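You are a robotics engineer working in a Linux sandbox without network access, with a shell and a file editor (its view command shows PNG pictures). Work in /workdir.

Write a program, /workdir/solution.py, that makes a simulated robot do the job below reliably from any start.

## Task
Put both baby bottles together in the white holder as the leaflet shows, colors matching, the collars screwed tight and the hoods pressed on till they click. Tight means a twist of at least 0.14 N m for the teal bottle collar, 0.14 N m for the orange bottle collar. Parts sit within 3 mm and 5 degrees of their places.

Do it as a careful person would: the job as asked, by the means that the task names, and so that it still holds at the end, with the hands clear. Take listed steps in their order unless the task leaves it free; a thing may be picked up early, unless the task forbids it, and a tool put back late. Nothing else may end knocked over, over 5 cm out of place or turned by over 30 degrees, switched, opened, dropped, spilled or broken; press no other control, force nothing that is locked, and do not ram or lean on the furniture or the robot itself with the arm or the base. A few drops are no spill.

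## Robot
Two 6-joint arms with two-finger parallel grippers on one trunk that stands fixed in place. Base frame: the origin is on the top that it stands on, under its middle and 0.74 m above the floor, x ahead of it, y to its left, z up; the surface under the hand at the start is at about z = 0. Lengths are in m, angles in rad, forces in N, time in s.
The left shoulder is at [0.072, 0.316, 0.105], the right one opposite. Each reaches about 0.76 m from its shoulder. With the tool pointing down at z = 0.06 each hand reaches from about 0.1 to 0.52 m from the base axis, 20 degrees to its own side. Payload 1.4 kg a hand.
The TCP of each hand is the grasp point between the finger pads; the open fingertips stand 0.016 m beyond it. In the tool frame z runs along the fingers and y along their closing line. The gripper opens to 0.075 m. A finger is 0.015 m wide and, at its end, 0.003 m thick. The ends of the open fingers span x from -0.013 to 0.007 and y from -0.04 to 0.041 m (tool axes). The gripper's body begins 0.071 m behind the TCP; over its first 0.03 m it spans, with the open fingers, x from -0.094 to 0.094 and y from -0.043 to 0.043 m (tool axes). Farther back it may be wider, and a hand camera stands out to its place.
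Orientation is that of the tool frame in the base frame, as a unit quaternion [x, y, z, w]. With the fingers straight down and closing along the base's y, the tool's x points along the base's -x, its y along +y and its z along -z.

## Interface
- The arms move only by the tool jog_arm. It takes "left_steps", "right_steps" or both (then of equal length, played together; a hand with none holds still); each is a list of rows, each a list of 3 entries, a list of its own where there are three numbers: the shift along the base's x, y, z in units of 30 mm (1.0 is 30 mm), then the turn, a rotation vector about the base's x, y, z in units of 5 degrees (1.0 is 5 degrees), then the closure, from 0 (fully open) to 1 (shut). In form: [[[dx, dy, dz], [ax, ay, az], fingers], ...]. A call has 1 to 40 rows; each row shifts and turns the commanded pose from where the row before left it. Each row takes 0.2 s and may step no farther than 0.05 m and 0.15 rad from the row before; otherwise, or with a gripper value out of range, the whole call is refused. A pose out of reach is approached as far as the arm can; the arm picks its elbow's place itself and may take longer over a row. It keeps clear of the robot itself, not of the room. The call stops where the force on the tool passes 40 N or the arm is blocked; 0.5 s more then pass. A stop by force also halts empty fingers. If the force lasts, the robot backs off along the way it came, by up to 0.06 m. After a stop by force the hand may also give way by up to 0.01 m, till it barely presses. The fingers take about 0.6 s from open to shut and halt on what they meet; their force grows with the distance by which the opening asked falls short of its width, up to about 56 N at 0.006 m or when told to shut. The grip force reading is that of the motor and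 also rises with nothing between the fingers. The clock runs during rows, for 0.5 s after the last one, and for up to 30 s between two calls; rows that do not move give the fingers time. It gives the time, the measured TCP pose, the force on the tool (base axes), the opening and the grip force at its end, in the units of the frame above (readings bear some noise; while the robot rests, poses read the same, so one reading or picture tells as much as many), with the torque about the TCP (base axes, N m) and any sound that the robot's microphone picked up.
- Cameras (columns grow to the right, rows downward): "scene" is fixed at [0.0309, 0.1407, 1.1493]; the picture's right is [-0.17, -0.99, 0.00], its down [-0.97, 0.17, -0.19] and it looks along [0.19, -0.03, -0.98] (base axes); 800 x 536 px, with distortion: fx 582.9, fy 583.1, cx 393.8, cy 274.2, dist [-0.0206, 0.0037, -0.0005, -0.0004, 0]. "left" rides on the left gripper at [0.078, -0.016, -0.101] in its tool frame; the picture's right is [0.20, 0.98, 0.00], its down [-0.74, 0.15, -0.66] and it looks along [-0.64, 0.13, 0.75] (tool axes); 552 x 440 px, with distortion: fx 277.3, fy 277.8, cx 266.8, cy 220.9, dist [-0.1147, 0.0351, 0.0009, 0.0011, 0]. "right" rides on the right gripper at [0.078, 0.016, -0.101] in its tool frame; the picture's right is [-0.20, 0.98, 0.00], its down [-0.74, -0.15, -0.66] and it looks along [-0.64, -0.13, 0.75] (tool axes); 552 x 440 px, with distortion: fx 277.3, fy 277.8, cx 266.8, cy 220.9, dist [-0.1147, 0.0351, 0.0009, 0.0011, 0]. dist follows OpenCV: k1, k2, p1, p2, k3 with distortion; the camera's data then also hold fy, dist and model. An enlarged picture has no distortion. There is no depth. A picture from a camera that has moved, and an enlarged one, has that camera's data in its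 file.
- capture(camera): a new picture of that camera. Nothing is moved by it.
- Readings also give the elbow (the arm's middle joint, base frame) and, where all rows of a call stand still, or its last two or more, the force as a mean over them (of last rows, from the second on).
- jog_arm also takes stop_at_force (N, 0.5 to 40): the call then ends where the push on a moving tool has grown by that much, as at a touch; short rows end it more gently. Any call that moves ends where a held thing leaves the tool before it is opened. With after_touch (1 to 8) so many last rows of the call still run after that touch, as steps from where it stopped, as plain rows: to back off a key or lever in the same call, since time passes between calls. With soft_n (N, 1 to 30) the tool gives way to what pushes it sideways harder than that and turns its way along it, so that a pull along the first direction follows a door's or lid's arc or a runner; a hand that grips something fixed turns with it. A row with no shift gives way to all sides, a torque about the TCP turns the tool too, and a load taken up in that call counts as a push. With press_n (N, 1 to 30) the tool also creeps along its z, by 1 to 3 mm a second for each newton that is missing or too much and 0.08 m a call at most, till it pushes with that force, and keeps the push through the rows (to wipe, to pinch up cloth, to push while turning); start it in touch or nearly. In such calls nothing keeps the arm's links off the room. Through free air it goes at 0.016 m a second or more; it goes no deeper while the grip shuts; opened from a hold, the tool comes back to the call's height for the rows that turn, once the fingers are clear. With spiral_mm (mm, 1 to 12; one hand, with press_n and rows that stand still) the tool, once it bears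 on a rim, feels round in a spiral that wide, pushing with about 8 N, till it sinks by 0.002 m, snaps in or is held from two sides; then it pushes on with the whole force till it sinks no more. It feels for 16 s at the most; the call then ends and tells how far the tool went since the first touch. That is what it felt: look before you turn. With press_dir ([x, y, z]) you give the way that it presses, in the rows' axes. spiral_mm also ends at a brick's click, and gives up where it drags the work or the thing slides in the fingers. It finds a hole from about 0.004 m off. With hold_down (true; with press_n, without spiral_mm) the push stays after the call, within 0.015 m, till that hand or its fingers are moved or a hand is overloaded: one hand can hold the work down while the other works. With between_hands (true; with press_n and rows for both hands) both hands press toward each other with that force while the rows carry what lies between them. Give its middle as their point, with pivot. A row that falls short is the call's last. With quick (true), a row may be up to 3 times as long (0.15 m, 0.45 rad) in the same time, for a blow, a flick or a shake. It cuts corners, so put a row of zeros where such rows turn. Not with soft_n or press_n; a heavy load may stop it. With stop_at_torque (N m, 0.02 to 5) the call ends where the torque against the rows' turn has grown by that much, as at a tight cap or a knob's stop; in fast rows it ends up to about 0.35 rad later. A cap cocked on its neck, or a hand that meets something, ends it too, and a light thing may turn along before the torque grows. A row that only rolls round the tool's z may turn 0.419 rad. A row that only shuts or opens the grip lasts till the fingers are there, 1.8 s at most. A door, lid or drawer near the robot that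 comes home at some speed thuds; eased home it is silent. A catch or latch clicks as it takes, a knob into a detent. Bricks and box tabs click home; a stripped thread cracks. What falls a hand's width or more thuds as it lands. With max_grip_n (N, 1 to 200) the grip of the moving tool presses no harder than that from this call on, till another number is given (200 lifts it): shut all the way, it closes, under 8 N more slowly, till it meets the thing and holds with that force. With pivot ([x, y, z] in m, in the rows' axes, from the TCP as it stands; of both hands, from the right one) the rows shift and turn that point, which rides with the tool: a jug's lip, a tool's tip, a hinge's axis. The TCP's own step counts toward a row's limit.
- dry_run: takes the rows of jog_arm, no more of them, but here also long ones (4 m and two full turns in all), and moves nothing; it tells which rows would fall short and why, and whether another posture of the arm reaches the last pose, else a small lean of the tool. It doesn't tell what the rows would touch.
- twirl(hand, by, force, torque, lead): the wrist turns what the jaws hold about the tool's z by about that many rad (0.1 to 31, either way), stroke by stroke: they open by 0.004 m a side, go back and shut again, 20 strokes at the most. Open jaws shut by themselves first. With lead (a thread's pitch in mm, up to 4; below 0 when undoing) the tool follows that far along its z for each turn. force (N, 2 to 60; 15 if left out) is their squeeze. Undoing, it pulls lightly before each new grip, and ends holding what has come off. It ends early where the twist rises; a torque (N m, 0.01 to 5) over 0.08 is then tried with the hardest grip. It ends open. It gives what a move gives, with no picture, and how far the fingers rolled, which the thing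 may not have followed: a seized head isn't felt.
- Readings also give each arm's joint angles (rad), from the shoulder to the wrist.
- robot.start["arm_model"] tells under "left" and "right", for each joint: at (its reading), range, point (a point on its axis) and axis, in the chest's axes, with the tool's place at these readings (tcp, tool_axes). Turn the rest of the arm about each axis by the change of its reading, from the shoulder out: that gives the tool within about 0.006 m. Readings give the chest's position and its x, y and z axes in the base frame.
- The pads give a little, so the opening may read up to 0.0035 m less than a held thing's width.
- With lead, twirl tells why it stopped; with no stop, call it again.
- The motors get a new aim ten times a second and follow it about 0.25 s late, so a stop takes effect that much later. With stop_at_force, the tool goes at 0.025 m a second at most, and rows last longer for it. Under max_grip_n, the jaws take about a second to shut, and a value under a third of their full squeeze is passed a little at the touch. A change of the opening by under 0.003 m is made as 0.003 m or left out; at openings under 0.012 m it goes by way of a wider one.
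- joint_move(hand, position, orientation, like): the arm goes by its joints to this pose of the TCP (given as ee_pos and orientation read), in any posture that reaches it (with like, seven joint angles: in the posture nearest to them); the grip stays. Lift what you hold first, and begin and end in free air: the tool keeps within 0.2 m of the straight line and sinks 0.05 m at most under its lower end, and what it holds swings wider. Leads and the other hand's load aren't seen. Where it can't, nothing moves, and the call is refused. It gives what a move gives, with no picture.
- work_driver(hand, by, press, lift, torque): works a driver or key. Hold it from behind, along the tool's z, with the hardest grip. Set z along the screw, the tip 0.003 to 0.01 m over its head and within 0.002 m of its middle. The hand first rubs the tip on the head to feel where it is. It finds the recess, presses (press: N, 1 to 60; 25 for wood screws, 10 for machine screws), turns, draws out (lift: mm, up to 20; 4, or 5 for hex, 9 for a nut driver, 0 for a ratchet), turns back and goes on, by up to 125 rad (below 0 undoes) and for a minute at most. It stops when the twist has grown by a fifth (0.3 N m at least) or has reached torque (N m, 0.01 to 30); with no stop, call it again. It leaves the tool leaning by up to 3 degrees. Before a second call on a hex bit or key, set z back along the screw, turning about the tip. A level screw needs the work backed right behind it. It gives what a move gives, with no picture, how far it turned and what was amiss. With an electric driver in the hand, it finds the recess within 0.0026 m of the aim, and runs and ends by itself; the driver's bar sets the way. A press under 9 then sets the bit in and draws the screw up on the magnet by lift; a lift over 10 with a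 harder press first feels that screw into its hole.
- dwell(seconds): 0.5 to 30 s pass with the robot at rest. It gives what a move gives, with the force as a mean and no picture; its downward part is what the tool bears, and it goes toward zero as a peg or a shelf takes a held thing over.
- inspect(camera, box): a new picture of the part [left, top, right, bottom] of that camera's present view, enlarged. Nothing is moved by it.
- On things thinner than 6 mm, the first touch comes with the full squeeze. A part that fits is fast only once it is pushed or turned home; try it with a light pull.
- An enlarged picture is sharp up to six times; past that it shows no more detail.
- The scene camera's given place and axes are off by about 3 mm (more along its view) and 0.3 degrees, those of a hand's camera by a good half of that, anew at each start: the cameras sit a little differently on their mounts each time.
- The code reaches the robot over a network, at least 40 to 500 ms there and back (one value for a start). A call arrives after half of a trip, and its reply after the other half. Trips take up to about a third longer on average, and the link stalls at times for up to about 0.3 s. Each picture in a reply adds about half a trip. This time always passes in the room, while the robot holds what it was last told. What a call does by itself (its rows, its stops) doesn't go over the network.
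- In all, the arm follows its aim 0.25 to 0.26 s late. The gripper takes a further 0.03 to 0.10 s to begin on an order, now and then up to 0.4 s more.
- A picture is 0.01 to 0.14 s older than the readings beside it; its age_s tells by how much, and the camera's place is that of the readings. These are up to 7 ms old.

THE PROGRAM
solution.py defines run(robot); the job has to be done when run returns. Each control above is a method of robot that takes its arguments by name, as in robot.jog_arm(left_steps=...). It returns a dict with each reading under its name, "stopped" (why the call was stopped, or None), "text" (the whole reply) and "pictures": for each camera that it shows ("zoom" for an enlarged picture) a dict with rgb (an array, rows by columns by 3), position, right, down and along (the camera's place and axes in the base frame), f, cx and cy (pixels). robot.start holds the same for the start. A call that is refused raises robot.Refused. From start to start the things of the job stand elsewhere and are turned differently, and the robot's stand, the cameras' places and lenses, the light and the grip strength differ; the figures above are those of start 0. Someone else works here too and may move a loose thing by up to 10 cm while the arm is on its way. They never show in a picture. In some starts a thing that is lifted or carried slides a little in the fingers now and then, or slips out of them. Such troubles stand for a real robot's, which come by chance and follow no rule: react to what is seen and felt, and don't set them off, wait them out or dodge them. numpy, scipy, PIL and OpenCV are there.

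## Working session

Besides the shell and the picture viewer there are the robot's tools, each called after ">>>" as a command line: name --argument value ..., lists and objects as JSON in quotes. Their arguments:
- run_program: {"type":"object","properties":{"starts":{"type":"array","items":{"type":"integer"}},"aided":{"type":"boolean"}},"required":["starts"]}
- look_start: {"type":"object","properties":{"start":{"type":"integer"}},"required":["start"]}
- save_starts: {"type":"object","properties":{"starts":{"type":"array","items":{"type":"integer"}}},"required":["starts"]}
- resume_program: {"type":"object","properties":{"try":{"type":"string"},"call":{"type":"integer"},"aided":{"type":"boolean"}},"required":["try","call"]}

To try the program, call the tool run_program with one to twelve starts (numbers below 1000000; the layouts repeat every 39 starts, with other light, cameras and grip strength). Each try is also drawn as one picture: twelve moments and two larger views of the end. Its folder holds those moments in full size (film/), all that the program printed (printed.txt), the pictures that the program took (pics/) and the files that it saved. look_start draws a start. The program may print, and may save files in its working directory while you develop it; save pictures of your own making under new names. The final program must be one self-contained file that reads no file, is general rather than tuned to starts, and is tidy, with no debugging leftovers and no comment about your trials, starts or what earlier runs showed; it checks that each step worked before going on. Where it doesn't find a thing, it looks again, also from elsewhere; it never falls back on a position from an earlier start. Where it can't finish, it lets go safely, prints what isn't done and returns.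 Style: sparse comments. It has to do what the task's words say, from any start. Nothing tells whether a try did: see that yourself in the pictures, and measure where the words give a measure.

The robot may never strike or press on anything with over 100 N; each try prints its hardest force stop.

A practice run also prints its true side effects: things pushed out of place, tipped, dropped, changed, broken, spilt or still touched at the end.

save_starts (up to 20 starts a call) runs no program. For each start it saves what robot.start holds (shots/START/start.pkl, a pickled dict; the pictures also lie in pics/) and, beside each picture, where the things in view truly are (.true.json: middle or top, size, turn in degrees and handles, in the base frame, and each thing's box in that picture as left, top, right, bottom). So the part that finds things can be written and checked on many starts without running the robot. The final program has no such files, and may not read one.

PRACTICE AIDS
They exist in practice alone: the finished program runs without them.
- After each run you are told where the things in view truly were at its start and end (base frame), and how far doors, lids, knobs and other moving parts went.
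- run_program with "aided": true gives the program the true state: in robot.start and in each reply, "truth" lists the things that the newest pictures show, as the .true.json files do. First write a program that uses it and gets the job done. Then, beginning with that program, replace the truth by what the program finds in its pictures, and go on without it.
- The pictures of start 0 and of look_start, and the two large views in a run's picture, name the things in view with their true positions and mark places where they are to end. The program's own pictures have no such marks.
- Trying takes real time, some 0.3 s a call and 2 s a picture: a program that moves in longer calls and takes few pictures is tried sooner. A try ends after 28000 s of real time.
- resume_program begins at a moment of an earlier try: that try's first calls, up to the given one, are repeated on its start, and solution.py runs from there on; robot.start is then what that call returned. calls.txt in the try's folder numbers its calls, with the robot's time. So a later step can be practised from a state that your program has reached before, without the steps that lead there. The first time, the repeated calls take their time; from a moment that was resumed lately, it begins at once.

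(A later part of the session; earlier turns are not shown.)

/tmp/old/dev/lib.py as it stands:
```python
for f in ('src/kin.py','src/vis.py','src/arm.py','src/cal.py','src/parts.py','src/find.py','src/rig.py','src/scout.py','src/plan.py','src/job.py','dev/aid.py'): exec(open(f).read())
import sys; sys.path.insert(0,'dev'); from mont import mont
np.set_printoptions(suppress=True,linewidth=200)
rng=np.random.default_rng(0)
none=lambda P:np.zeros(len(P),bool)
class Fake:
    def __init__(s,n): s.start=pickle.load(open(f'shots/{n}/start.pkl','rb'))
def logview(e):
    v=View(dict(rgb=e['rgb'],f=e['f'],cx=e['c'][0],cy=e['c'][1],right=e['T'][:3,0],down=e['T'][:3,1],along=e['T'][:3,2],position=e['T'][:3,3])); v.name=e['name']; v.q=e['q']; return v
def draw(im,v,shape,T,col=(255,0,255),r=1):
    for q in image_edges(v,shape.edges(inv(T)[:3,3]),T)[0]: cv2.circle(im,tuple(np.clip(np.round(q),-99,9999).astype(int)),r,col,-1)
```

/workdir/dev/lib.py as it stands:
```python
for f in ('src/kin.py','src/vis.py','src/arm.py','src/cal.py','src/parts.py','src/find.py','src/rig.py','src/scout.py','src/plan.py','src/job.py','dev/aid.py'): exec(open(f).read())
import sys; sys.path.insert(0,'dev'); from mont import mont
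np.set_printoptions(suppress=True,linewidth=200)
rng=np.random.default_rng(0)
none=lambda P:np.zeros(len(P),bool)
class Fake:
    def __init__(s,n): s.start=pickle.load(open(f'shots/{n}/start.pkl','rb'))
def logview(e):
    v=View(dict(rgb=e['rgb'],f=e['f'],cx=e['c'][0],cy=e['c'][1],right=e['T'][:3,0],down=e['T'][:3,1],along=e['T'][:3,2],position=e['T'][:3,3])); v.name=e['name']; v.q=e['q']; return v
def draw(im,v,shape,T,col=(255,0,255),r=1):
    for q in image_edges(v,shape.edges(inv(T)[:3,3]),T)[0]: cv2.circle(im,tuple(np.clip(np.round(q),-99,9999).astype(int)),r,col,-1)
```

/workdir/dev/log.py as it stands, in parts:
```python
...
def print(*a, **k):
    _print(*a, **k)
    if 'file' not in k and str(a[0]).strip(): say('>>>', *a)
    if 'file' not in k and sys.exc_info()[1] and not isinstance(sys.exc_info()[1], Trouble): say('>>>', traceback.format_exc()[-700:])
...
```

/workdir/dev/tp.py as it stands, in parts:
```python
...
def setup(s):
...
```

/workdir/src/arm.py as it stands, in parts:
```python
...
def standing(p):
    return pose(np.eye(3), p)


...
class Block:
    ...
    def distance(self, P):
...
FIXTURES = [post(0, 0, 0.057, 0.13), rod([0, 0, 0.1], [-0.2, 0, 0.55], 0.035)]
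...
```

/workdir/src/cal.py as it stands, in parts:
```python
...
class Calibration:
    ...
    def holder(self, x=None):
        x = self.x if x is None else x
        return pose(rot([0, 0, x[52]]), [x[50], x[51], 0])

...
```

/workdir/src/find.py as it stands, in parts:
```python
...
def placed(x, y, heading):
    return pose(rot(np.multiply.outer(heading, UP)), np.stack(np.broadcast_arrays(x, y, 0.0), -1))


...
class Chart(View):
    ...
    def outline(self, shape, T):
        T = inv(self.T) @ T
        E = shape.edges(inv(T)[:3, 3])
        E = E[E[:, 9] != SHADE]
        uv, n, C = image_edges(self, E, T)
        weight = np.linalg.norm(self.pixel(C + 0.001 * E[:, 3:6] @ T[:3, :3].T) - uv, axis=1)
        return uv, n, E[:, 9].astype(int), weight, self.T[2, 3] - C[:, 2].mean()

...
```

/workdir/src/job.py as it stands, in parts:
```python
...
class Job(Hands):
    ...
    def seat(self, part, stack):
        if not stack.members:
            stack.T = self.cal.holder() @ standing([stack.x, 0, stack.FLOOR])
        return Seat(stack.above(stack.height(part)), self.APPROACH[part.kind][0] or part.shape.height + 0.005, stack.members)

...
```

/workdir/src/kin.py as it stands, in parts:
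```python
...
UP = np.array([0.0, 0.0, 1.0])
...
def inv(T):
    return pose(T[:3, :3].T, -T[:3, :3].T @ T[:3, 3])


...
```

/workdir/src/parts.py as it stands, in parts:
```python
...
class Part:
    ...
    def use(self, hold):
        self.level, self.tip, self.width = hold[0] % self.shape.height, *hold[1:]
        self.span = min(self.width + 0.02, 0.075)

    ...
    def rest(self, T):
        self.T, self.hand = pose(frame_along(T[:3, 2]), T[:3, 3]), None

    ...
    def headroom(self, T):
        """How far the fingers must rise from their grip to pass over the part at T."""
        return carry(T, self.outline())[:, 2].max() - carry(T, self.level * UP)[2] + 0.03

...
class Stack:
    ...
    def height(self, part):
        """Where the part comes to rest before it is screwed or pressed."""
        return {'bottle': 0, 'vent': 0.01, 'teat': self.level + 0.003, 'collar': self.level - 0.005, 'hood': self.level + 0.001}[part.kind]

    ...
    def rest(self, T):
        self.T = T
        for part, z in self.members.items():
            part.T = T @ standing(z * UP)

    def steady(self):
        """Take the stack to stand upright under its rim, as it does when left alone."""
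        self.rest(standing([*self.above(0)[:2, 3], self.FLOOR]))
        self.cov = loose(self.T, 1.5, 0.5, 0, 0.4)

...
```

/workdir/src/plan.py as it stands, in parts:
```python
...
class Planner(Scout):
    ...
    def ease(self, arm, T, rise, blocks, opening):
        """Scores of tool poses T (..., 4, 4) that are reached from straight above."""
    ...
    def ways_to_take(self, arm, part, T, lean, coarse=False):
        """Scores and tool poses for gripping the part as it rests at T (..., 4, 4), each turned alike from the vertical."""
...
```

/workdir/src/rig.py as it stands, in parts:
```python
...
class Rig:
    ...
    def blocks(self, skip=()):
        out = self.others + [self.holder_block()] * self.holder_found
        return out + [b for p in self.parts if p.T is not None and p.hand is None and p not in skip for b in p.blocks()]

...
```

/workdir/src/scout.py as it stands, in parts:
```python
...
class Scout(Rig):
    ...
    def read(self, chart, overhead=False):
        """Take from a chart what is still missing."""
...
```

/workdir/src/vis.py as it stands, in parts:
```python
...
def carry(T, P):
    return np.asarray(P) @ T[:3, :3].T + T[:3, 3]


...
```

```bash
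cd /workdir && cat /tmp/a.txt /tmp/b.txt | sort -n | cut -c1-150; cat dev/tp.py
```

```text
0 . . vL110(0.68)>L60 . . . .~105 .~160 . . 3s
1 . . vR-60(0.42)>L80 . tL50(0.72) . .~90 .~160 . . 3s
2 . . vR50(0.76) . tR50(0.72) . .~95 .~160 . . 3s
3 . . vNONE vL120(0.68)>L60 tL40(0.68)>R30 . .~85 .~165 . . 5s
4 . . . vR100(0.69)>L50 . . .~90 .~160 . . 4s
5 . . vL-60(0.67)>L50 vL100(0.63)>L60 . . .~105 .~165 . . 4s
6 . . vR-50''(0.39)>R50 . tL30(0.69)>R30 . .~90 .~165 . . 6s
7 . . vL110(0.67)>R60 vL-100(0.50)>R90 . . .~105 .~165 hL20(0.78) . 4s
8 . . vR100(0.69)>R50 . . . cR-10(0.68)>R30~165 .~160 . . 5s
9 . . . . . . .~110 .~160 . . 3s
10 . . vL70(0.78) vL-60(0.67)>R60 . . .~90 .~135 . . 3s
11 . bL80(0.65)>L20 vL-60(0.67)>L50 vL90(0.61) . . .~90 cR-30(0.38)>L40~160 . . 6s
12 . . vL110(0.68)>L50 . . . .~160 .~160 . . 3s
13 . . . . . . .~165 .~160 . . 2s
14 . bR80(0.69)>L20 . vL90(0.62) . . .~105 .~165 . . 4s
15 . . . . . . .~95 .~160 . . 2s
16 . . vL100''(0.50)>L50 . . . .~75 .~160 . . 4s
17 . . vL-70(0.68)>L50 vL-70(0.69)>L50 . . .~165 .~160 . . 4s
18 . . . . . . cR-30(0.12)>R30~165 .~160 . . 4s
19 . . vL-40''(0.13)>L50 . tL40(0.68) . .~105 .~165 . . 5s
20 . . . . tR10(0.74) . .~165 .~160 . . 2s
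21 . . . vR120(0.66)>R70 tL20(0.69)>R30 . .~85 .~165 . . 5s
22 . . vL60(0.70) . . . .~105 .~160 . . 3s
23 . . vL120(0.67)>L60 . . . .~95 .~140 . . 4s
24 . . . vL-100(0.54)>L60 . . .~165 .~165 . . 3s
25 . . . vL80(0.56) . . .~160 .~125 . . 3s
26 . . . . . . .~165 .~160 . . 3s
27 . . . vL80(0.69)>R50 . . .~105 .~165 . . 3s
28 . . vL-80'(0.29)>R80 . . . .~105 .~160 . . 4s
29 . . vL-50''(0.52)>L50 vL120(0.69)>L50 . . .~105 .~165 . . 5s
30 . bL60(0.70)>R20 vR120(0.66)>R60 . . . .~105 .~160 . . 5s
31 . . . . tL90(0.42) . .~110 .~160 . . 4s
32 . . vL90'(0.51)>L50 . . . .~50 .~160 . . 4s
33 . . . vR120'(0.54)>L50 . . .~95 .~165 . . 4s
34 . . vL-40(0.64)>R70 vL120(0.63)>L80 . . .~105 .~165 . . 4s
35 . . vL80(0.68) . . . .~165 .~160 . . 3s
36 . . . . . tR30(0.72) .~95 .~160 . . 3s
37 . . vL-110(0.68)>L50 . . . .~105 .~165 . . 4s
38 . . vL-60(0.66)>L50 vL-90(0.70)>L50 . . .~110 .~160 . . 4s
exec(open('dev/lib.py').read())
import json
TN = {'tall bottle': 'tall baby bottle', 'short bottle': 'short baby bottle', 'tall vent': 'long vent tube', 'short vent': 'short vent tube', 'teat': 'wide teat'}
tname=lambda n: TN.get(n) or n.replace(' ',' bottle ')
class Top:
    def bare(s,P): return (P[...,0]>0)&(P[...,0]<.62)&(abs(P[...,1])<.75)
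def setup(s):
    f=f'/tmp/lay{s}.pkl'
    if not os.path.exists(f):
        exec(open('dev/td.py').read().split("if __name__")[0].split('\n',1)[1],globals())
        job,c=chart(s); job.read_furniture(c); th=truth_of(s)
        try:
            for cam in('left','right'): th+=[o for o in json.load(open(f'shots/{s}/pics/000_{cam}.true.json'))['things'] if not any(o['centre']==p['centre'] for p in th)]
        except Exception as e: print(e)
        pickle.dump((th,job.places,job.pegs),open(f,'wb'))
    th,places,pegs=pickle.load(open(f,'rb')); th=list(th)
    job=Job(Fake(s)); job.table=Top(); job.places,job.pegs=places,pegs
    for a in job.arms.values(): job.now[a.side+'_ee_pos']=a.kin.fk(HOME)[:3,3]; job.now[a.side+'_orientation']=Rot.from_matrix(a.kin.fk(HOME)[:3,:3]).as_quat()
    job.move_holder(truthT(next(o for o in th if o['name']=='bottle holder')))
    for p in job.parts:
        o=next((o for o in th if o['name']==tname(p.name)),None)
        if o: th.remove(o); p.rest(truthT(o))
    job.clutter=[Block(pose(rot([0,0,np.radians(o['yaw'])]),o['centre']),np.array(o['size'])/2) for o in th if not any(k in o['name'] for k in('holder','stand','leaflet'))]
    job.furnish(); return job
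def chain(job,p,seat):
    txt=p.kind[0]
    for _ in range(4):
        pl=job.plan(p,seat)
        if not pl.arm: return txt+'NONE'
        txt+='%s%d%s%s'%(pl.arm.side[0].upper(),round(np.degrees(pl.lean)),"'"*p.holds.index(pl.hold),'' if pl.score>.8 else '(%.2f)'%pl.score)
        if pl.relay is None: return txt
        p.rest(pl.relay); txt+='>'
    return txt+'LOOP'
import os
if __name__=='__main__':
 for s in map(int,sys.argv[1:]):
  job=setup(s); t0=time.time(); out=[]
  for step in range(5):
    for st in job.stacks:
        p=st.parts[step]; seat=job.seat(p,st)
        txt=chain(job,p,seat) if p.T is not None else p.kind[0]+'?'
        p.rest(seat.T); st.members[p]=st.height(p); st.steady()
        try:
            if step==3: a,l,h=job.sweep(st,p,st.above(st.height(p)-.009)); txt+='~%d'%(5*len(h)-5)
            if step==4: job.stiffest(st,p)
        except Trouble: txt+='NOROOM'
        out.append(txt)
  print(s,' '.join(o if any(k in o for k in('(','>','N','?')) else '.'+o[o.find('~'):]*('~' in o) for o in out),'%.0fs'%(time.time()-t0),flush=True)
```

```bash
cd /workdir && ./tr runs/027_start90 '>>>|!!|take|place|survey|set_|lower False' 200 | head -80
```

```text
grep: /workdir/runs/runs/027_start90/trace.txt: No such file or directory
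```

```bash
cd /workdir && ./tr 027_start90 '>>>|!!|take|place|survey|set_|lower False|\+ ' 170 | head -90
```

```text
   2    2 survey
  61  127    + short vent (176,668,14) t78 err(7,0,1) T79
  61  127    + teat (454,367,19) t0 err(7,1,-0) T0
  61  127    + orange collar (385,-60,10) t0 err(4,1,-0) T0
  61  127    + orange hood (442,189,24) t0 err(5,2,-0) T0
  61  127    + tall bottle (282,528,70) t0 err(6,1,-0) T0
  61  127    + tall vent (130,563,13) t83 err(7,-0,0) T83
  61  127    + teat (125,437,19) t0 err(7,0,0) T0
  61  127    + teal collar (245,8,10) t0 err(6,2,-0) T0
  61  127    + teal hood (171,99,24) t0 err(5,1,-0) T0
  90  218    + short bottle (164,185,45) t0 err(4,-1,-0) T0
  90  218 take L short bottle 0.35
 105  237 place L short bottle orange-stack
 126  255 take L tall bottle 0.35
 142  273 place L tall bottle teal-stack
 162  293 take L tall vent 1.05
 177  315 place L tall vent teal-stack
 197  341 take L short vent 1.75
 211  360 set_down L short vent (233,274,4)
 220  372 take L short vent 1.05
 235  389 place L short vent orange-stack
 254  411 take L teat 0.70
 267  425  !! stopped in row 3 (left hand): the held thing left the tool; the commanded pose is now the measured one None
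 267  425 >>> Trouble: the teat slipped out
 269  427 survey
 286  443    + teat (457,363,19) t0 err(6,-0,-0) T0
 288  451 take L teat 0.70
 302  467 place L teat orange-stack
 331  499  lower N (1.2,-2.0,7.6) [-1. -4.  2.]
 340  508  lower N (-1.2,-1.6,6.5) [-2. -2. -2.]
 353  520 take L teat 0.35
 366  536  !! stopped in row 6 (left hand): the held thing left the tool; the commanded pose is now the measured one None
 366  536 >>> Trouble: the teat slipped out
 368  538 survey
 383  551    + teat (152,444,19) t0 err(-5,-0,7) T115
 385  558 take L teat 0.52
 389  564 >>> Trouble: the teat is not where it was
 391  566 survey
 408  580    + teat (163,444,12) t115 err(6,-0,-0) T115
 410  588 take L teat 1.57
 425  606 place L teat teal-stack
 444  632 take L orange collar 0.70
 461  654 place L orange collar orange-stack
 556  816 take L teal collar 0.70
 572  836 place L teal collar teal-stack
 638  975 take L orange hood 0.70
 652  992 place L orange hood orange-stack
 653  995  !! stopped in row 10 (left hand): the held thing left the tool; the commanded pose is now the measured one thud
 653  995 >>> Trouble: the orange hood slipped out
 655  997 survey
 761 1225 take L orange hood 0.52
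 765 1233 >>> Trouble: the orange hood is not where it was
 767 1235 survey
 819 1336    + orange hood (465,210,23) t113 err(2,-6,-1) T112
 819 1336 take L teal hood 0.70
 833 1357 place L teal hood teal-stack
 864 1392  !! None snap
 867 1396 take L orange hood 2.09
 882 1412 set_down L orange hood (319,48,33)
 891 1426 take L orange hood 1.22
 905 1442 place L orange hood orange-stack
 938 1487  !! None snap
 944 1495 >>> Both bottles are together.
```

```bash
cd /workdir && for s in 78 84 87 88 91 94; do echo == $s; ./tr 027_start$s '>>>|!!' 150 | head -8; ./tr 027_start$s . 120 | tail -1; done; cat src/arm.py
```

```text
== 78
 263  396 >>> Trouble: the teat is not where it was
 324  468 >>> Trouble: the teat does not show in the fingers
 365  522 >>> Trouble: the teat does not show in the fingers
 367  527  !! stopped in row 10 (left hand): the held thing left the tool; the commanded pose is now the measured one None
 367  527 >>> Trouble: the teat slipped out
 429  630 >>> Trouble: the place of the teat is not where it was
 461  680 >>> Trouble: the place of the teat is not where it was
 491  720 >>> Trouble: the place of the teat is not where it was
 533  783 end
== 84
 232  408 >>> Trouble: the tall vent does not show in the fingers
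 236  420  !! stopped in row 1 (left hand): the held thing left the tool; the commanded pose is now the measured one None
 236  420 >>> Trouble: the tall vent slipped out
 314  530 >>> Trouble: the place of the tall vent is not where it was
 351  584 >>> Trouble: the place of the tall vent is not where it was
 387  634 >>> Trouble: the place of the tall vent is not where it was
 446  724 >>> Trouble: the place of the tall vent is not where it was
 483  779 >>> Trouble: the place of the tall vent is not where it was
 532  858 end
== 87
  62  124    + teal hood (204,-41,24) t0 err(-2,1,0) T0
== 88
  26   50  peer (300,-110,0)
== 91
  48  100  overview
== 94
  49  123  overview


def adjoint(T):
    R, (x, y, z) = T[:3, :3], T[:3, 3]
    A = np.zeros((6, 6))
    A[:3, :3] = A[3:, 3:] = R
    A[:3, 3:] = np.array([[0, -z, y], [z, 0, -x], [-y, x, 0]]) @ R
    return A


def shifted(T, d):
    T = np.array(T)
    T[..., :3, 3] += d
    return T


def lifted(T, z):
    return shifted(T, np.multiply.outer(z, UP))


def standing(p):
    return pose(np.eye(3), p)


def gap(A, B):
    return np.linalg.norm(A[:3, 3] - B[:3, 3]), np.linalg.norm(rotvec(A[:3, :3] @ B[:3, :3].T))


class Block:
    """A box or a round post (half sizes r, r, h) to keep clear of."""

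    def __init__(self, T, half, round=False):
        self.T, self.half, self.round = T, np.asarray(half, float), round
        self.back, self.reach = inv(T), np.linalg.norm(self.half)

    def corners(self):
        return carry(self.T, np.mgrid[-1:2:2, -1:2:2, -1:2:2].reshape(3, -1).T * self.half)

    def distance(self, P):
        L = np.abs(carry(self.back, P))
        if self.round:
            d = np.stack([np.hypot(L[..., 0], L[..., 1]) - self.half[0], L[..., 2] - self.half[2]], -1)
        else:
            d = L - self.half
        return np.linalg.norm(np.maximum(d, 0), axis=-1) + np.minimum(d.max(-1), 0)


def post(x, y, r, top):
    return Block(standing([x, y, 0]), [r, r, top], True)


def rod(a, b, r):
    a, b = np.asarray(a, float), np.asarray(b, float)
    return Block(pose(frame_along(b - a), (a + b) / 2), [r, r, np.linalg.norm(b - a) / 2], True)


def frame_along(z):
    """Axes with the given z and a level y."""
    z = unit(z)
    y = np.cross(UP, z) if abs(z[2]) < 0.8 else np.cross(z, [1, 0, 0])
    return np.stack([np.cross(unit(y), z), unit(y), z], 1)


# Balls (x, y beyond the pad, z, radius) that cover a finger, and the rest of the hand.
FINGER = np.array([(3.5, 1.5, 12.5, 3.5), (-3, 1.5, 12.5, 3.5), (3, 2, 5, 4), (-4, 2, 5, 4), (-10, 2, 4, 4),
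                   (2, 3, -4, 5), (-8, 3, -4, 5), (-17, 3, -6, 5), (0, 6, -16, 7), (-14, 6, -16, 7), (-28, 6, -20, 7),
                   (-3, 9, -30, 10), (-22, 9, -30, 10), (-42, 9, -35, 10), (-6, 14, -48, 14), (-32, 14, -48, 14),
                   (-58, 14, -50, 14), (-82, 14, -57, 13)]) / 1000
PALM = np.array([(x, y, -76, 16) for x in (-7, -32, -57, -82) for y in (-29, 0, 29)] +
                [(-44, 0, -108, 34), (-44, 0, -140, 33), (-44, 0, -175, 32), (-85, 0, -98, 20)]) / 1000
STALK = np.array([(0, 3, -117, 12), (22, 7, -116, 12), (44, 11, -114, 12), (64, 14, -112, 12), (87, 17, -110, 22)]) / 1000
FIXTURES = [post(0, 0, 0.057, 0.13), rod([0, 0, 0.1], [-0.2, 0, 0.55], 0.035)]
for _y in (-0.3, 0.3):
    FIXTURES += [post(0.06, _y, 0.052, 0.15), Block(standing([0.06, _y, 0]), [0.038, 0.102, 0.022])]


class Arm:
    """One arm, with a model of how its true pose differs from its readings."""
    DEG, STIFF = np.pi / 180, np.array([330, 330, 330, 12, 12, 12])
    MEAN = np.r_[0, 0, 0, np.array([0, -0.5, 0, 0, 0, 0, 0, 0, 0, 0.16, 0.16, 0.5, 0.5]) * DEG]
    SIGMA = np.r_[0.006, 0.006, 0.005, np.array([0.5, 0.8, 0.4, 0.7, 0.8, 1.0, 2.5, 3, 2.5, 0.06, 0.08, 0.4, 0.6]) * DEG]

    def __init__(self, side):
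        self.side, self.kin = side, Kin(side)
        self.error = self.MEAN.copy()
        self.closure, self.opening = 0.0, 0.075

    def sag(self, q, error):
        P, A, R, p = self.kin.chain(q)
        masses = [(1.2, (P[..., 1, :] + P[..., 2, :]) / 2), (1.0, (P[..., 2, :] + P[..., 3, :]) / 2),
                  (0.45, (P[..., 3, :] + P[..., 4, :]) / 2), (1.0, p + R @ [-0.042, 0, -0.113])]
        dq = np.zeros(np.shape(q)) + error[6:12]
        for j in range(1, 5):
            moment = sum(m * (c - P[..., j, :]) for m, c in masses[j - 1:])
            dq[..., j] += error[11 + j] * 9.81 * np.sum(A[..., j, :] * np.cross(UP, moment), -1)
        return dq

    def footing(self, error):
        return standing(self.kin.base) @ twist(error[:6]) @ standing(-self.kin.base)

    def true(self, q, error=None):
        error = self.error if error is None else error
        return self.footing(error) @ self.kin.fk(q + self.sag(q, error))

    def jacobian(self, q):
        back = inv(self.true(q))
        return np.stack([untwist(back @ self.true(q, self.error + d)) / 1e-4 for d in np.eye(16) * 1e-4], 1)

    def solve(self, T):
        """Joint readings that truly put the tool at T (..., 4, 4), and their margin to limits and singularities."""
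        T = inv(self.footing(self.error)) @ T
        true, margin = self.kin.ik(T[..., :3, :3], T[..., :3, 3])
        q = true - self.sag(true - self.error[6:12], self.error)
        return q, np.where(margin < -0.2, margin, self.freedom(q))

    def levers(self, q):
        """Torque on each joint from a newton that pushes the tool upward."""
        P, A, _, p = self.kin.chain(q)
        return np.cross(A, p[..., None, :] - P)[..., 2]

    def leaning(self, q, force):
        """The aim at which the soft joints, held at q, push down with that force."""
        return q - force * self.levers(q) / self.STIFF

    def freedom(self, q):
        P = self.kin.chain(q)[0]
        out = np.sum((P[..., 4, :2] - P[..., 0, :2]) * unit(P[..., 1, :2] - P[..., 0, :2]), -1)
        lo, hi = np.maximum(self.kin.LO, [-2.2, -9, 0.5, -9, 0.25, -9]), np.minimum(self.kin.HI, [2.2, 9, 9, 9, 2.89, 9])
        return np.minimum(np.minimum(q - lo, hi - q).min(-1), (out - 0.06) * 4)

    def hand_balls(self, opening):
        fingers = FINGER + [0, opening / 2, 0, 0]
        return np.vstack([fingers, fingers * [1, -1, 1, 1], PALM, STALK * [1, self.kin.s, 1, 1]])

    def balls(self, q, opening=None, load=None):
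        """Centres (..., n, 3) and radii of balls that cover the links, the hand and a load (balls in tool axes)."""
        P, A, R, p = self.kin.chain(q + self.sag(q, self.error))
        sh, el, w4, w5 = (P[..., i, :] for i in range(1, 5))
        knee = el + 0.045 * np.cross(unit(w4 - el), A[..., 1, :])
        links = [(sh + (el - sh) * t, 0.045) for t in (0.25, 0.5, 0.75)] + [(el, 0.055), (knee, 0.05)]
        links += [(knee + (w4 - knee) * t, 0.04) for t in (0.2, 0.4, 0.6, 0.8)]
        links += [(w4, 0.047), (w5 - 0.055 * self.kin.s * A[..., 4, :], 0.045)]
        hand = self.hand_balls(self.opening if opening is None else opening)
        if load is not None:
            hand = np.vstack([hand, load])
        C = np.concatenate([np.stack([c for c, _ in links], -2), p[..., None, :] + hand[:, :3] @ np.swapaxes(R, -1, -2)], -2)
        return carry(self.footing(self.error), C), np.r_[[r for _, r in links], hand[:, 3]]


LINKS = 11
SHY = 0.012  # The controller keeps the hand this far from the robot's body.


def clearance(arm, Q, blocks, other=None, opening=None, load=None, tips=1, floor=0.0):
    """Least distance, up to 0.05 m, of the arm at each of Q (n, 6) from the blocks, the table and both arms."""
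    C, r = arm.balls(Q, opening, load)
    D = C[..., 2] - r - floor
    D[:, :3] = 0.05
    fingers = np.s_[:, LINKS:LINKS + 2 * len(FINGER)]
    D[fingers] = D[fingers] * tips + 0.004 * (tips - 1)
    D = np.minimum(D, 0.05)
    for b in blocks + FIXTURES:
        R = r + SHY * (b in FIXTURES) * (np.arange(len(r)) >= LINKS)
        near = np.linalg.norm(C - b.T[:3, 3], axis=-1) < b.reach + R + 0.05
        if np.allclose(b.T[:2, 3], arm.kin.base[:2]):
            near[:, :4] = False
        if near.any():
            D[near] = np.minimum(D[near], b.distance(C[near]) - np.broadcast_to(R, near.shape)[near])
    D = D.min(1)
    free = np.r_[LINKS:LINKS + 2 * len(FINGER) + 12, LINKS + 2 * len(FINGER) + len(PALM):len(r)]
    own = np.linalg.norm(C[:, free, None] - C[:, None, :9], axis=-1) - r[free, None] - r[:9]
    D = np.minimum(D, own.min((1, 2)) + 0.004)
    if other is not None:
        O, s = other
        for c, radius in zip(O, s):
            near = np.linalg.norm(C[:, [3, 7, 9, LINKS]] - c, axis=-1).min(1) < 0.3
            if near.any():
                D[near] = np.minimum(D[near], (np.linalg.norm(C[near] - c, axis=-1) - r).min(1) - radius - 0.008)
    return D


LEVER = np.array([0.45, 0.45, 0.4, 0.27, 0.2, 0.13])


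def between(a, b, step=0.02):
    n = int(np.linalg.norm((b - a) * LEVER) / step) + 1
    return a + (b - a) * np.linspace(0, 1, n + 1)[:, None]


def find_route(arm, start, goal, room, rng, margin=0.02):
    """Joint waypoints from start to goal that keep the margin, or less only close to the ends; None if there are none."""
    ends = np.array([start, goal])
    tight, cramped = room(ends) - 0.003, arm.freedom(ends) - 0.01

    def ok(Q):
        away = np.linalg.norm((Q[:, None] - ends) * LEVER, axis=-1)
        need = np.minimum(margin, (tight + 0.25 * np.maximum(away - 0.02, 0)).min(1))
        return (room(Q) >= need) & (arm.freedom(Q) >= np.minimum(0.02, (cramped + 0.2 * away).min(1)))

    def clear(a, b):
        return ok(between(a, b)).all()

    def grow(tree, target):
        i = int(np.argmin(np.linalg.norm((np.array([q for q, _ in tree]) - target) * LEVER, axis=1)))
        Q = between(tree[i][0], target)
        good = ok(Q)
        n = len(Q) if good.all() else int(np.argmin(good))
        for k in sorted({*range(5, n, 5), n - 1} if n > 1 else ()):
            tree.append((Q[k], i))
            i = len(tree) - 1
        return n == len(Q), n > 1

    def trace(tree):
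        i, out = len(tree) - 1, []
        while i is not None:
            out.append(tree[i][0])
            i = tree[i][1]
        return out

    if clear(start, goal):
        return [start, goal]
    trees = [[(start, None)], [(goal, None)]]
    for i in range(500):
        a, b = trees[i % 2], trees[1 - i % 2]
        target = start + (goal - start) * rng.uniform(0, 1) + rng.normal(0, 0.2 + i / 400, 6) - [0, 0.25, 0.25, 0, 0, 0]
        if grow(a, np.clip(target, arm.kin.LO, arm.kin.HI))[1] and grow(b, a[-1][0])[0]:
            path = trace(trees[0])[::-1] + trace(trees[1])
            out, k = [start], 0
            while k < len(path) - 1:
                k = next((j for j in range(len(path) - 1, k + 1, -1) if clear(path[k], path[j])), k + 1)
                out.append(path[k])
            return out
    return None
```

```bash
cd /workdir && ./tr 027_start90 . 170 | awk '$1>=254 && $1<=425' | grep -v 'see .* s True' | head -70; grep -h -A1 'take . teat' runs/02[67]*/trace.txt >/dev/null; for r in runs/02[267]*; do awk '/take . teat/{f=1} f&&/shut/{printf "%s ", $4; f=0}' $r/trace.txt; done
```

```text
 254  411  see orange-stack v74 l Y  q0.74/0.37 q0.73/0.37 (316,282,53) t0 err(8,-3,2) T0
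 254  411  see short vent v74 l Y  q0.77/0.42 q0.77/0.42 (314,283,64) t0 err(7,-2,2) T0
 254  411  -> Y
 254  411 plan teat _
 254  411  -> 1.32 L 0.70 None w0.033
 254  411 take L teat 0.70
 258  416  see teat v75 l Y  q0.76/1.00 q0.76/1.00 (453,362,17) t0 err(6,-4,-2) T0
 264  421  lower Y (-0.1,-1.2,-1.2) [-5. -2. -0.]
 266  424  shut 35.5
 267  425  !! stopped in row 3 (left hand): the held thing left the tool; the commanded pose is now the measured one None
 267  425 >>> Trouble: the teat slipped out
 269  427 survey
 272  432  holder v77 s Y  q0.95/0.58 s0 (315,232) err(6,-0)
 273  432  overview
 286  443   read chart9 1s h1.00 l0.94 s0.95 others 11 missing: [] guess: ['teat(534,-664)', 'teat(535,-408)', 'teat(75,107)', 'teat(526,-403)', 'teat(525,-651)', 'teat(7
 286  443    + teat (457,363,19) t0 err(6,-0,-0) T0
 288  451 plan teat _
 288  451  -> 1.32 L 0.70 None w0.033
 288  451 take L teat 0.70
 293  458  see teat v87 l Y  q0.80/1.00 q0.75/1.00 (456,358,17) t0 err(5,-5,-2) T0
 298  463  lower Y (0.6,-0.6,0.2) [0. 0. 2.]
 299  464  shut 34.7
 302  467  see teat v89 l N  q0.59/0.93 q0.63/0.93 (455,358,69) t1 err(6,-3,3) T0 in(0.8,0.0,7.4) -40
 302  467  see teat v89 l Y  q0.60/0.93 q0.64/0.93 (456,356,63) t2 err(7,-5,-3) T0 in(3.5,-0.3,13.1) -41
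 302  467 place L teat orange-stack
 305  472  see teat v90 l Y  q0.76/0.94 q0.78/0.94 (317,281,145) t1 err(8,-2,0) T1 in(3.2,-0.2,13.4) -41
 305  472  see orange-stack v90 l Y  q0.73/0.70 q0.73/0.70 (315,282,51) t0 err(7,-3,0) T0
 309  475  see teat v91 l Y  q0.81/0.93 q0.77/0.93 (315,282,133) t0 err(8,-2,-0) T1 in(3.2,-0.2,13.5) -41
 309  475  see orange-stack v91 l Y  q0.76/0.68 q0.76/0.68 (315,283,52) t0 err(7,-2,1) T0
 312  478  lower Y (2.6,-0.1,1.4) [ 1. -1.  2.]
 314  480  see teat v92 l N  q0.40/0.97 q0.43/1.00 (317,282,120) t0 err(8,-2,-0) T2 in(3.2,-0.2,13.5) -41
 314  480  see teat v92 l Y  q0.40/0.97 q0.49/0.72 (319,281,120) t21 err(10,-3,0) T2 in(-0.3,0.1,15.1) -20
 317  484  see teat v93 l N  q0.59/0.95 q0.60/0.95 (315,283,132) t0 err(8,-3,-2) T22 in(-0.3,0.1,15.1) -20
 317  484  see teat v93 l Y  q0.61/0.95 q0.61/0.95 (314,284,132) t5 err(7,-2,-2) T22 in(0.6,0.1,15.1) -15
 317  484  see orange-stack v93 l Y  q0.64/0.65 q0.65/0.66 (311,284,51) t1 err(4,-1,-1) T2
 320  487  lower Y (4.6,-0.7,2.0) [ 1. -0.  4.]
 322  489  see teat v94 l N  q0.47/0.92 q0.46/0.92 (318,282,121) t1 err(8,-2,-3) T17 in(0.6,0.1,15.1) -15
 322  489  see teat v94 l Y  q0.46/0.91 q0.46/0.92 (317,282,121) t3 err(7,-2,-3) T17 in(1.0,-0.1,15.5) -13
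 325  492  see teat v95 l N  q0.52/0.97 q0.53/0.95 (304,286,131) t2 err(7,-1,-3) T21 in(1.0,-0.1,15.5) -13
 325  492  see teat v95 l Y  q0.53/0.95 q0.58/1.00 (297,289,139) t27 err(0,2,5) T21 in(7.9,-1.1,5.5) -38
 325  492  see orange-stack v95 l Y  q0.44/0.54 q0.43/0.54 (307,286,51) t0 err(3,-1,-4) T11
 331  499  lower N (1.2,-2.0,7.6) [-1. -4.  2.]
 334  501  see teat v96 l N  q0.54/0.97 q0.58/0.97 (303,287,129) t1 err(-2,4,2) T15 in(7.9,-1.1,5.5) -38
 334  501  see teat v96 l Y  q0.55/0.97 q0.48/0.91 (307,282,127) t18 err(2,-1,0) T15 in(5.1,-2.5,10.2) -55
 334  501  see orange-stack v96 l Y  q0.45/0.66 q0.70/0.66 (309,284,51) t0 err(5,-2,-3) T8
 340  508  lower N (-1.2,-1.6,6.5) [-2. -2. -2.]
 343  510  see teat v97 l N  q0.56/1.00 q0.56/1.00 (307,286,131) t1 err(3,-2,1) T9 in(5.1,-2.5,10.2) -55
 343  510  see teat v97 l Y  q0.70/1.00 q0.53/0.94 (310,286,131) t7 err(6,-2,1) T9 in(3.6,-0.9,11.7) -61
 343  510  see orange-stack v97 l Y  q0.72/0.72 q0.69/0.72 (318,281,53) t0 err(8,-3,2) T0
 347  514  lower Y (1.2,-0.5,2.7) [-0.  1.  2.]
 349  516  see teat v98 l N  q0.48/0.98 q0.59/1.00 (318,278,123) t1 err(6,-2,1) T4 in(3.6,-0.9,11.7) -61
 349  516  see teat v98 l Y  q0.48/0.98 q0.33/0.88 (319,277,123) t1 err(7,-3,1) T4 in(3.1,-1.6,12.9) -62
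 351  519 sits L teat orange-stack
 353  520  see orange-stack v99 l None  q0.59/0.14 q0.58/0.15 (318,281,51) t0 err(8,-3,0) T0
 353  520  see teat v99 l Y  q0.70/1.00 q0.71/1.00 (318,282,120) t0 err(8,-2,2) T0
 353  520  -> Y
 353  520 plan teat _
 353  520  -> 0.90 L 0.35 None w0.033
 353  520 take L teat 0.35
 357  526  see teat v100 l Y  q0.84/1.00 q0.84/1.00 (125,437,19) t0 err(7,0,-0) T0
 362  531  lower Y (-0.0,-0.1,1.4) [ 0. -0.  1.]
 365  534  shut 34.7
 366  536  !! stopped in row 6 (left hand): the held thing left the tool; the commanded pose is now the measured one None
 366  536 >>> Trouble: the teat slipped out
 368  538 survey
 371  542  holder v102 s Y  q0.95/0.56 s0 (314,232) err(5,-0)
 372  542  overview
 383  551   read chart10 1s h1.00 l0.94 s0.95 others 11 missing: [] guess: ['teat(534,-664)', 'teat(535,-408)', 'teat(74,107)', 'teat(526,-403)', 'teat(525,-651)', 'teat(
 383  551    + teat (152,444,19) t0 err(-5,-0,7) T115
 385  558 plan teat _
27.4 27.4 28.7 29.0 28.3 12.4 29.0 29.2 29.2 35.3 29.2 27.2 28.6 28.7 25.5 24.9 24.9 28.4 29.0 28.1 35.5 34.7 34.7 30.0 
```

```bash
cd /workdir && ls runs/027_start90; sed -n '262,270p;297,303p' runs/027_start90/calls.txt | cut -c1-220; for r in runs/027_start7[89] runs/027_start89 runs/027_start85; do echo $r; awk '/take . teat/{f=1} f&&/shut/{print $1,$2,$4; f=0}' $r/trace.txt | while read a b c; do echo $c; sed -n "$((a-1)),$((a+1))p" $r/calls.txt | cut -c1-120; done; done
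```

```text
calls.txt
film
film.png
pics
printed.txt
solution.py
trace.txt
v
262 419.5 s jog_arm
263 420.3 s jog_arm
264 421.1 s jog_arm
265 421.9 s jog_arm
266 423.7 s jog_arm
267 424.8 s jog_arm
268 425.9 s jog_arm
269 426.8 s jog_arm
270 430.6 s jog_arm
297 461.8 s jog_arm
298 462.6 s jog_arm
299 464.4 s jog_arm
300 466.2 s jog_arm
301 467.4 s dwell
302 467.4 s inspect
303 471.0 s jog_arm
runs/027_start78
28.7
298 440.0 s jog_arm
299 442.4 s jog_arm
300 444.2 s jog_arm
25.5
349 503.5 s jog_arm
350 506.7 s jog_arm
351 508.5 s jog_arm
24.9
397 568.5 s jog_arm
398 571.5 s jog_arm
399 573.3 s jog_arm
24.9
422 619.2 s jog_arm
423 622.1 s jog_arm
424 623.9 s jog_arm
28.4
454 667.5 s jog_arm
455 669.9 s jog_arm
456 671.7 s jog_arm
29.0
484 710.7 s jog_arm
485 712.9 s jog_arm
486 714.8 s jog_arm
28.1
515 752.8 s jog_arm
516 755.0 s jog_arm
517 756.9 s jog_arm
runs/027_start79
runs/027_start89
runs/027_start85
```

```bash
cd /workdir && ./vw 027_start90 3 520 87 89 90 92 93 98; ./tr 027_start78 . 170 | awk '$1>=255 && $1<=330' | grep -v 'see .* s True' | head -40
```

```text
 255  384  see short vent v70 l Y  q0.78/0.30 q0.80/0.31 (369,91,73) t1 err(-2,4,1) T1 in(-1.8,0.4,6.3) -62
 257  387 sits L short vent orange-stack
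 259  388  see orange-stack v71 l Y  q0.63/0.35 q0.64/0.35 (367,89,52) t0 err(-4,2,1) T0
 259  388  see short vent v71 l Y  q0.58/0.39 q0.54/0.42 (366,89,62) t0 err(-5,2,0) T0
 259  388  -> Y
 259  388 plan teat _
 259  388  -> 1.33 L 0.52 None w0.033
 259  388 take L teat 0.52
 263  396  see teat v72 l N  q0.04/1.00 q0.10/1.00 (502,489,19) t0 err(-62,21,-0) T0
 263  396 >>> Trouble: the teat is not where it was
 265  398 survey
 268  402  holder v73 s Y  q1.00/0.68 s0 (383,139) err(-2,2)
 269  402  overview
 282  413   read chart3 1s h1.00 l0.81 s0.90 others 17 missing: [] guess: ['teat(527,-584)', 'teat(674,-505)', 'teat(663,-501)', 'teat(234,-642)', 'teat(519,-597)']
 282  413    + teat (560,470,19) t0 err(-4,2,-0) T0
 284  421 plan teat _
 284  421  -> 0.63 L -0.52 (299,192,0) w0.033
 284  421 plan teat _
 284  421  -> 1.33 R 0.70 None w0.033
 284  421 take R teat 0.70
 289  432  see teat v83 r Y  q0.60/1.00 q0.60/1.00 (138,141,18) t0 err(-3,1,-1) T0
 295  438  lower Y (-0.8,-0.2,-0.8) [0. 0. 2.]
 299  442  shut 28.7
 302  445  see teat v85 r Y  q0.64/0.87 q0.68/0.87 (138,141,69) t0 err(-3,2,-1) T0 in(0.4,0.3,9.9) -40
 302  445 place R teat orange-stack
 305  452  see teat v86 r Y  q0.70/0.88 q0.74/0.88 (366,90,144) t0 err(-0,-0,-4) T0 in(0.4,0.5,10.0) -40
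 305  452  see orange-stack v86 r Y  q0.81/0.73 q0.81/0.73 (369,87,49) t0 err(-2,-0,-2) T0
 309  455  see teat v87 r Y  q0.77/0.87 q0.81/0.85 (368,87,129) t0 err(-2,2,-3) T0 in(0.2,0.4,10.2) -39
 309  455  see orange-stack v87 r Y  q0.76/0.67 q0.77/0.67 (367,88,50) t0 err(-4,1,-1) T0
 314  460  lower Y (3.9,2.5,4.5) [1. 2. 6.]
 316  461  see teat v88 r Y  q0.72/0.85 q0.76/0.84 (370,90,121) t2 err(-2,2,-4) T2 in(-0.0,0.2,10.3) -39
 319  463  see teat v89 r N  q0.53/0.92 q0.55/0.98 (365,87,126) t1 err(1,1,-3) T1 in(-0.0,0.2,10.3) -39
 319  463  see teat v89 r Y  q0.53/1.00 q0.57/0.87 (364,86,127) t1 err(-0,-0,-2) T1 in(0.7,-0.6,8.8) -38
 319  463  see orange-stack v89 r Y  q0.77/0.63 q0.77/0.63 (369,87,50) t0 err(-2,0,-1) T0
 322  466  lower Y (0.2,-1.0,-0.6) [1. 2. 1.]
 324  468  see teat v90 r N  q0.43/1.00 q0.48/1.00 (371,87,117) t0 err(-2,-1,-2) T2 in(0.7,-0.6,8.8) -38
 324  468  see teat v90 r N  q0.42/1.00 q0.51/0.56 (371,87,117) t0 err(-2,-1,-2) T2 in(0.7,-0.6,8.8) -38
 324  468 >>> Trouble: the teat does not show in the fingers
 325  469 set_aside R teat
 330  477  lower Y (-1.3,-0.2,0.1) [-0.  2.  0.]
```

View /tmp/m.png

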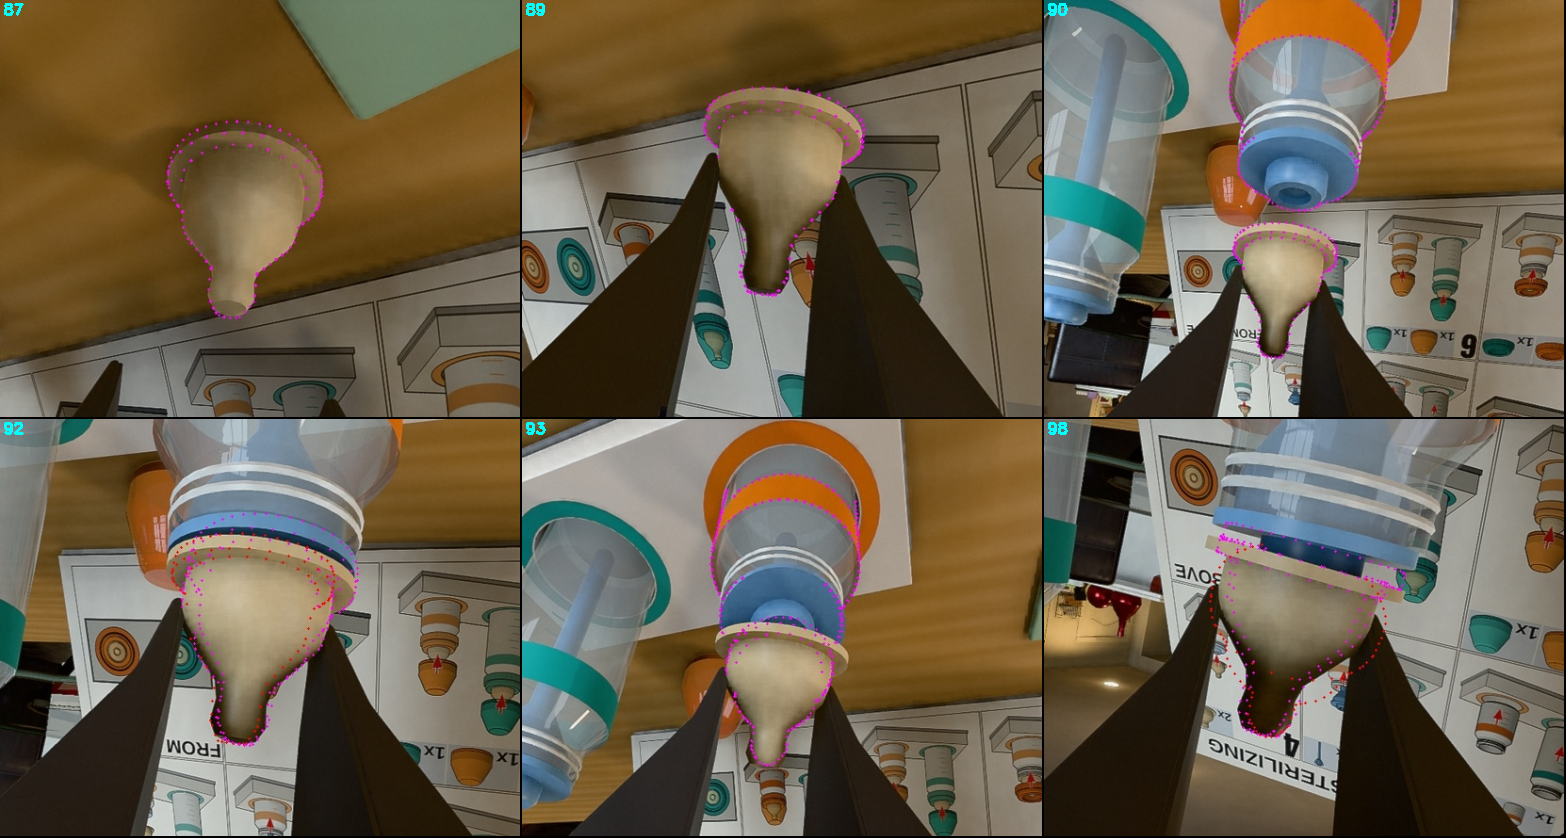

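```bash
cd /workdir && ./tr 027_start90 . 170 | awk '$1>=638 && $1<=655' | grep -v 'see .* s True' | head; for r in runs/02[2567]*; do awk '/take . .* hood/{f=1} f&&/shut/{printf "%s ", $4; f=0}' $r/trace.txt; done; echo; grep -h "left the tool" runs/0*/trace.txt runs/0*/printed.txt 2>/dev/null | head -20; grep -l "left the tool\|slipped" runs/0*/trace.txt runs/0*/printed.txt 2>/dev/null; ./tr 027_start90 'take|shut' | awk '{$1="";$2="";printf "%s;",$0}'
```

```text
 638  975  see teal collar v148 l Y  q0.98/0.79 (314,178,144) t0 err(5,-1,-1) T0
 638  975  sunk 6.9
 638  975 plan orange hood _
 638  975  -> 1.32 L 0.70 None w0.056
 638  975 take L orange hood 0.70
 642  981  see orange hood v149 l Y  q0.74/1.00 q0.73/1.00 (444,188,23) t0 err(7,1,-1) T0
 648  986  lower Y (-0.3,0.3,0.1) [ 4. -2.  3.]
 649  988  shut 53.0
 652  992  see orange hood v151 l Y  q0.85/0.89 q0.86/0.89 (444,187,85) t0 err(7,-1,-1) T0 in(-0.1,-0.2,8.6) -40
 652  992 place L orange hood orange-stack
53.3 53.3 53.3 53.3 53.2 52.2 52.9 52.7 53.0 52.3 53.4 53.0 
 267  507  !! stopped in row 35 (right hand): the held thing left the tool; the commanded pose is now the measured one None
 267  507 >>> Trouble: stopped on the way (stopped in row 35 (right hand): the held thing left the tool; the commanded pose is now the measured one)
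 152  243  !! stopped in row 15 (left hand): the held thing left the tool; the commanded pose is now the measured one thud
 152  243 >>> Trouble: stopped on the way (stopped in row 15 (left hand): the held thing left the tool; the commanded pose is now the measured one)
 317  564  !! stopped in row 13 (right hand): the held thing left the tool; the commanded pose is now the measured one None
 367  527  !! stopped in row 10 (left hand): the held thing left the tool; the commanded pose is now the measured one None
 236  420  !! stopped in row 1 (left hand): the held thing left the tool; the commanded pose is now the measured one None
 267  425  !! stopped in row 3 (left hand): the held thing left the tool; the commanded pose is now the measured one None
 366  536  !! stopped in row 6 (left hand): the held thing left the tool; the commanded pose is now the measured one None
 653  995  !! stopped in row 10 (left hand): the held thing left the tool; the commanded pose is now the measured one thud
Trouble: stopped on the way (stopped in row 35 (right hand): the held thing left the tool; the commanded pose is now the measured one)
Trouble: stopped on the way (stopped in row 15 (left hand): the held thing left the tool; the commanded pose is now the measured one)
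runs/021_start43/trace.txt
runs/021_start58/trace.txt
runs/022_start43/trace.txt
runs/027_start78/trace.txt
runs/027_start84/trace.txt
runs/027_start90/trace.txt
runs/021_start43/printed.txt
runs/021_start58/printed.txt
runs/022_start43/printed.txt
runs/027_start78/printed.txt
runs/027_start84/printed.txt
runs/027_start90/printed.txt
  take L short bottle 0.35;  shut 54.6;  take L tall bottle 0.35;  shut 54.2;  take L tall vent 1.05;  shut 38.6;  take L short vent 1.75;  shut 39.0;  take L short vent 1.05;  shut 39.0;  take L teat 0.70;  shut 35.5;  take L teat 0.70;  shut 34.7;  take L teat 0.35;  shut 34.7;  take L teat 0.52;  take L teat 1.57;  shut 30.0;  take L orange collar 0.70;  shut 54.6;  take L teal collar 0.70;  shut 54.6;  take L orange hood 0.70;  shut 53.0;  take L orange hood 0.52;  take L teal hood 0.70;  shut 52.3;  take L orange hood 2.09;  shut 53.4;  take L orange hood 1.22;  shut 53.0;
```

```bash
cd /workdir && cat > dev/tq.py <<'E'
exec(open('dev/tp.py').read().split("if __name__")[0])
s,name=int(sys.argv[1]),sys.argv[2]
job=setup(s)
order=['bottle','vent','teat','collar','hood']
p=[p for p in job.parts if p.name==name][int(sys.argv[3]) if len(sys.argv)>3 else 0]
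for step in range(order.index(p.kind)):
    for st in job.stacks:
        q=st.parts[step]; q.rest(job.seat(q,st).T); st.members[q]=st.height(q); st.steady()
print(p.name,carry(p.T,[[0,0,0],[0,0,p.shape.height]]).round(3).tolist(), 'holder',job.cal.holder()[:2,3].round(3))
for b in job.blocks([p])+FIXTURES:
    d=b.distance(carry(p.T,p.outline())).min()
    if d<.09: print('  near',b.T[:3,3].round(3),b.half.round(3),'%.0f'%(1000*d))
for hold in p.holds:
    p.use(hold)
    for arm in job.arms.values():
        best=[]
        for lean in np.radians(np.arange(-140,141,10) if p.T[2,2]<.8 else np.arange(-60,91,10)):
            _,tools=job.ways_to_take(arm,p,p.T,lean)
            for skew in (np.radians([-60,-40,-20,0,20,40,60]) if p.T[2,2]<.8 else [0]):
                c=standing(carry(p.T,p.level*UP)); tt=c@placed(0,0,skew)@inv(c)@tools
                sc=job.ease(arm,tt,p.headroom(p.T),job.blocks([p]),p.span)
                best.append((round(sc.max(),2),round(np.degrees(lean)),round(np.degrees(skew)),int(np.argmax(sc))))
        print(hold,arm.side,sorted(best)[::-1][:4],'| straight',max(b for b in best if b[2]==0))
E
export OMP_NUM_THREADS=1; python dev/tq.py 3 'short vent'; python dev/tq.py 19 'short vent'; python dev/tq.py 18 'orange collar';python dev/tq.py 28 'short vent'; python dev/tq.py 6 'short vent'; python dev/tq.py 11 'teal collar'
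```

```text
Traceback (most recent call last):
  File "/workdir/dev/tq.py", line 1, in <module>
    exec(open('dev/tp.py').read().split("if __name__")[0])
    ~~~~^^^^^^^^^^^^^^^^^^^^^^^^^^^^^^^^^^^^^^^^^^^^^^^^^^
  File "<string>", line 10
    exec(open('dev/td.py').read().split("
                                        ^
SyntaxError: unterminated string literal (detected at line 10)
Traceback (most recent call last):
  File "/workdir/dev/tq.py", line 1, in <module>
    exec(open('dev/tp.py').read().split("if __name__")[0])
    ~~~~^^^^^^^^^^^^^^^^^^^^^^^^^^^^^^^^^^^^^^^^^^^^^^^^^^
  File "<string>", line 10
    exec(open('dev/td.py').read().split("
                                        ^
SyntaxError: unterminated string literal (detected at line 10)
Traceback (most recent call last):
  File "/workdir/dev/tq.py", line 1, in <module>
    exec(open('dev/tp.py').read().split("if __name__")[0])
    ~~~~^^^^^^^^^^^^^^^^^^^^^^^^^^^^^^^^^^^^^^^^^^^^^^^^^^
  File "<string>", line 10
    exec(open('dev/td.py').read().split("
                                        ^
SyntaxError: unterminated string literal (detected at line 10)
Traceback (most recent call last):
  File "/workdir/dev/tq.py", line 1, in <module>
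    exec(open('dev/tp.py').read().split("if __name__")[0])
    ~~~~^^^^^^^^^^^^^^^^^^^^^^^^^^^^^^^^^^^^^^^^^^^^^^^^^^
  File "<string>", line 10
    exec(open('dev/td.py').read().split("
                                        ^
SyntaxError: unterminated string literal (detected at line 10)
Traceback (most recent call last):
  File "/workdir/dev/tq.py", line 1, in <module>
    exec(open('dev/tp.py').read().split("if __name__")[0])
    ~~~~^^^^^^^^^^^^^^^^^^^^^^^^^^^^^^^^^^^^^^^^^^^^^^^^^^
  File "<string>", line 10
    exec(open('dev/td.py').read().split("
                                        ^
SyntaxError: unterminated string literal (detected at line 10)
Traceback (most recent call last):
  File "/workdir/dev/tq.py", line 1, in <module>
    exec(open('dev/tp.py').read().split("if __name__")[0])
    ~~~~^^^^^^^^^^^^^^^^^^^^^^^^^^^^^^^^^^^^^^^^^^^^^^^^^^
  File "<string>", line 10
    exec(open('dev/td.py').read().split("
                                        ^
SyntaxError: unterminated string literal (detected at line 10)
```

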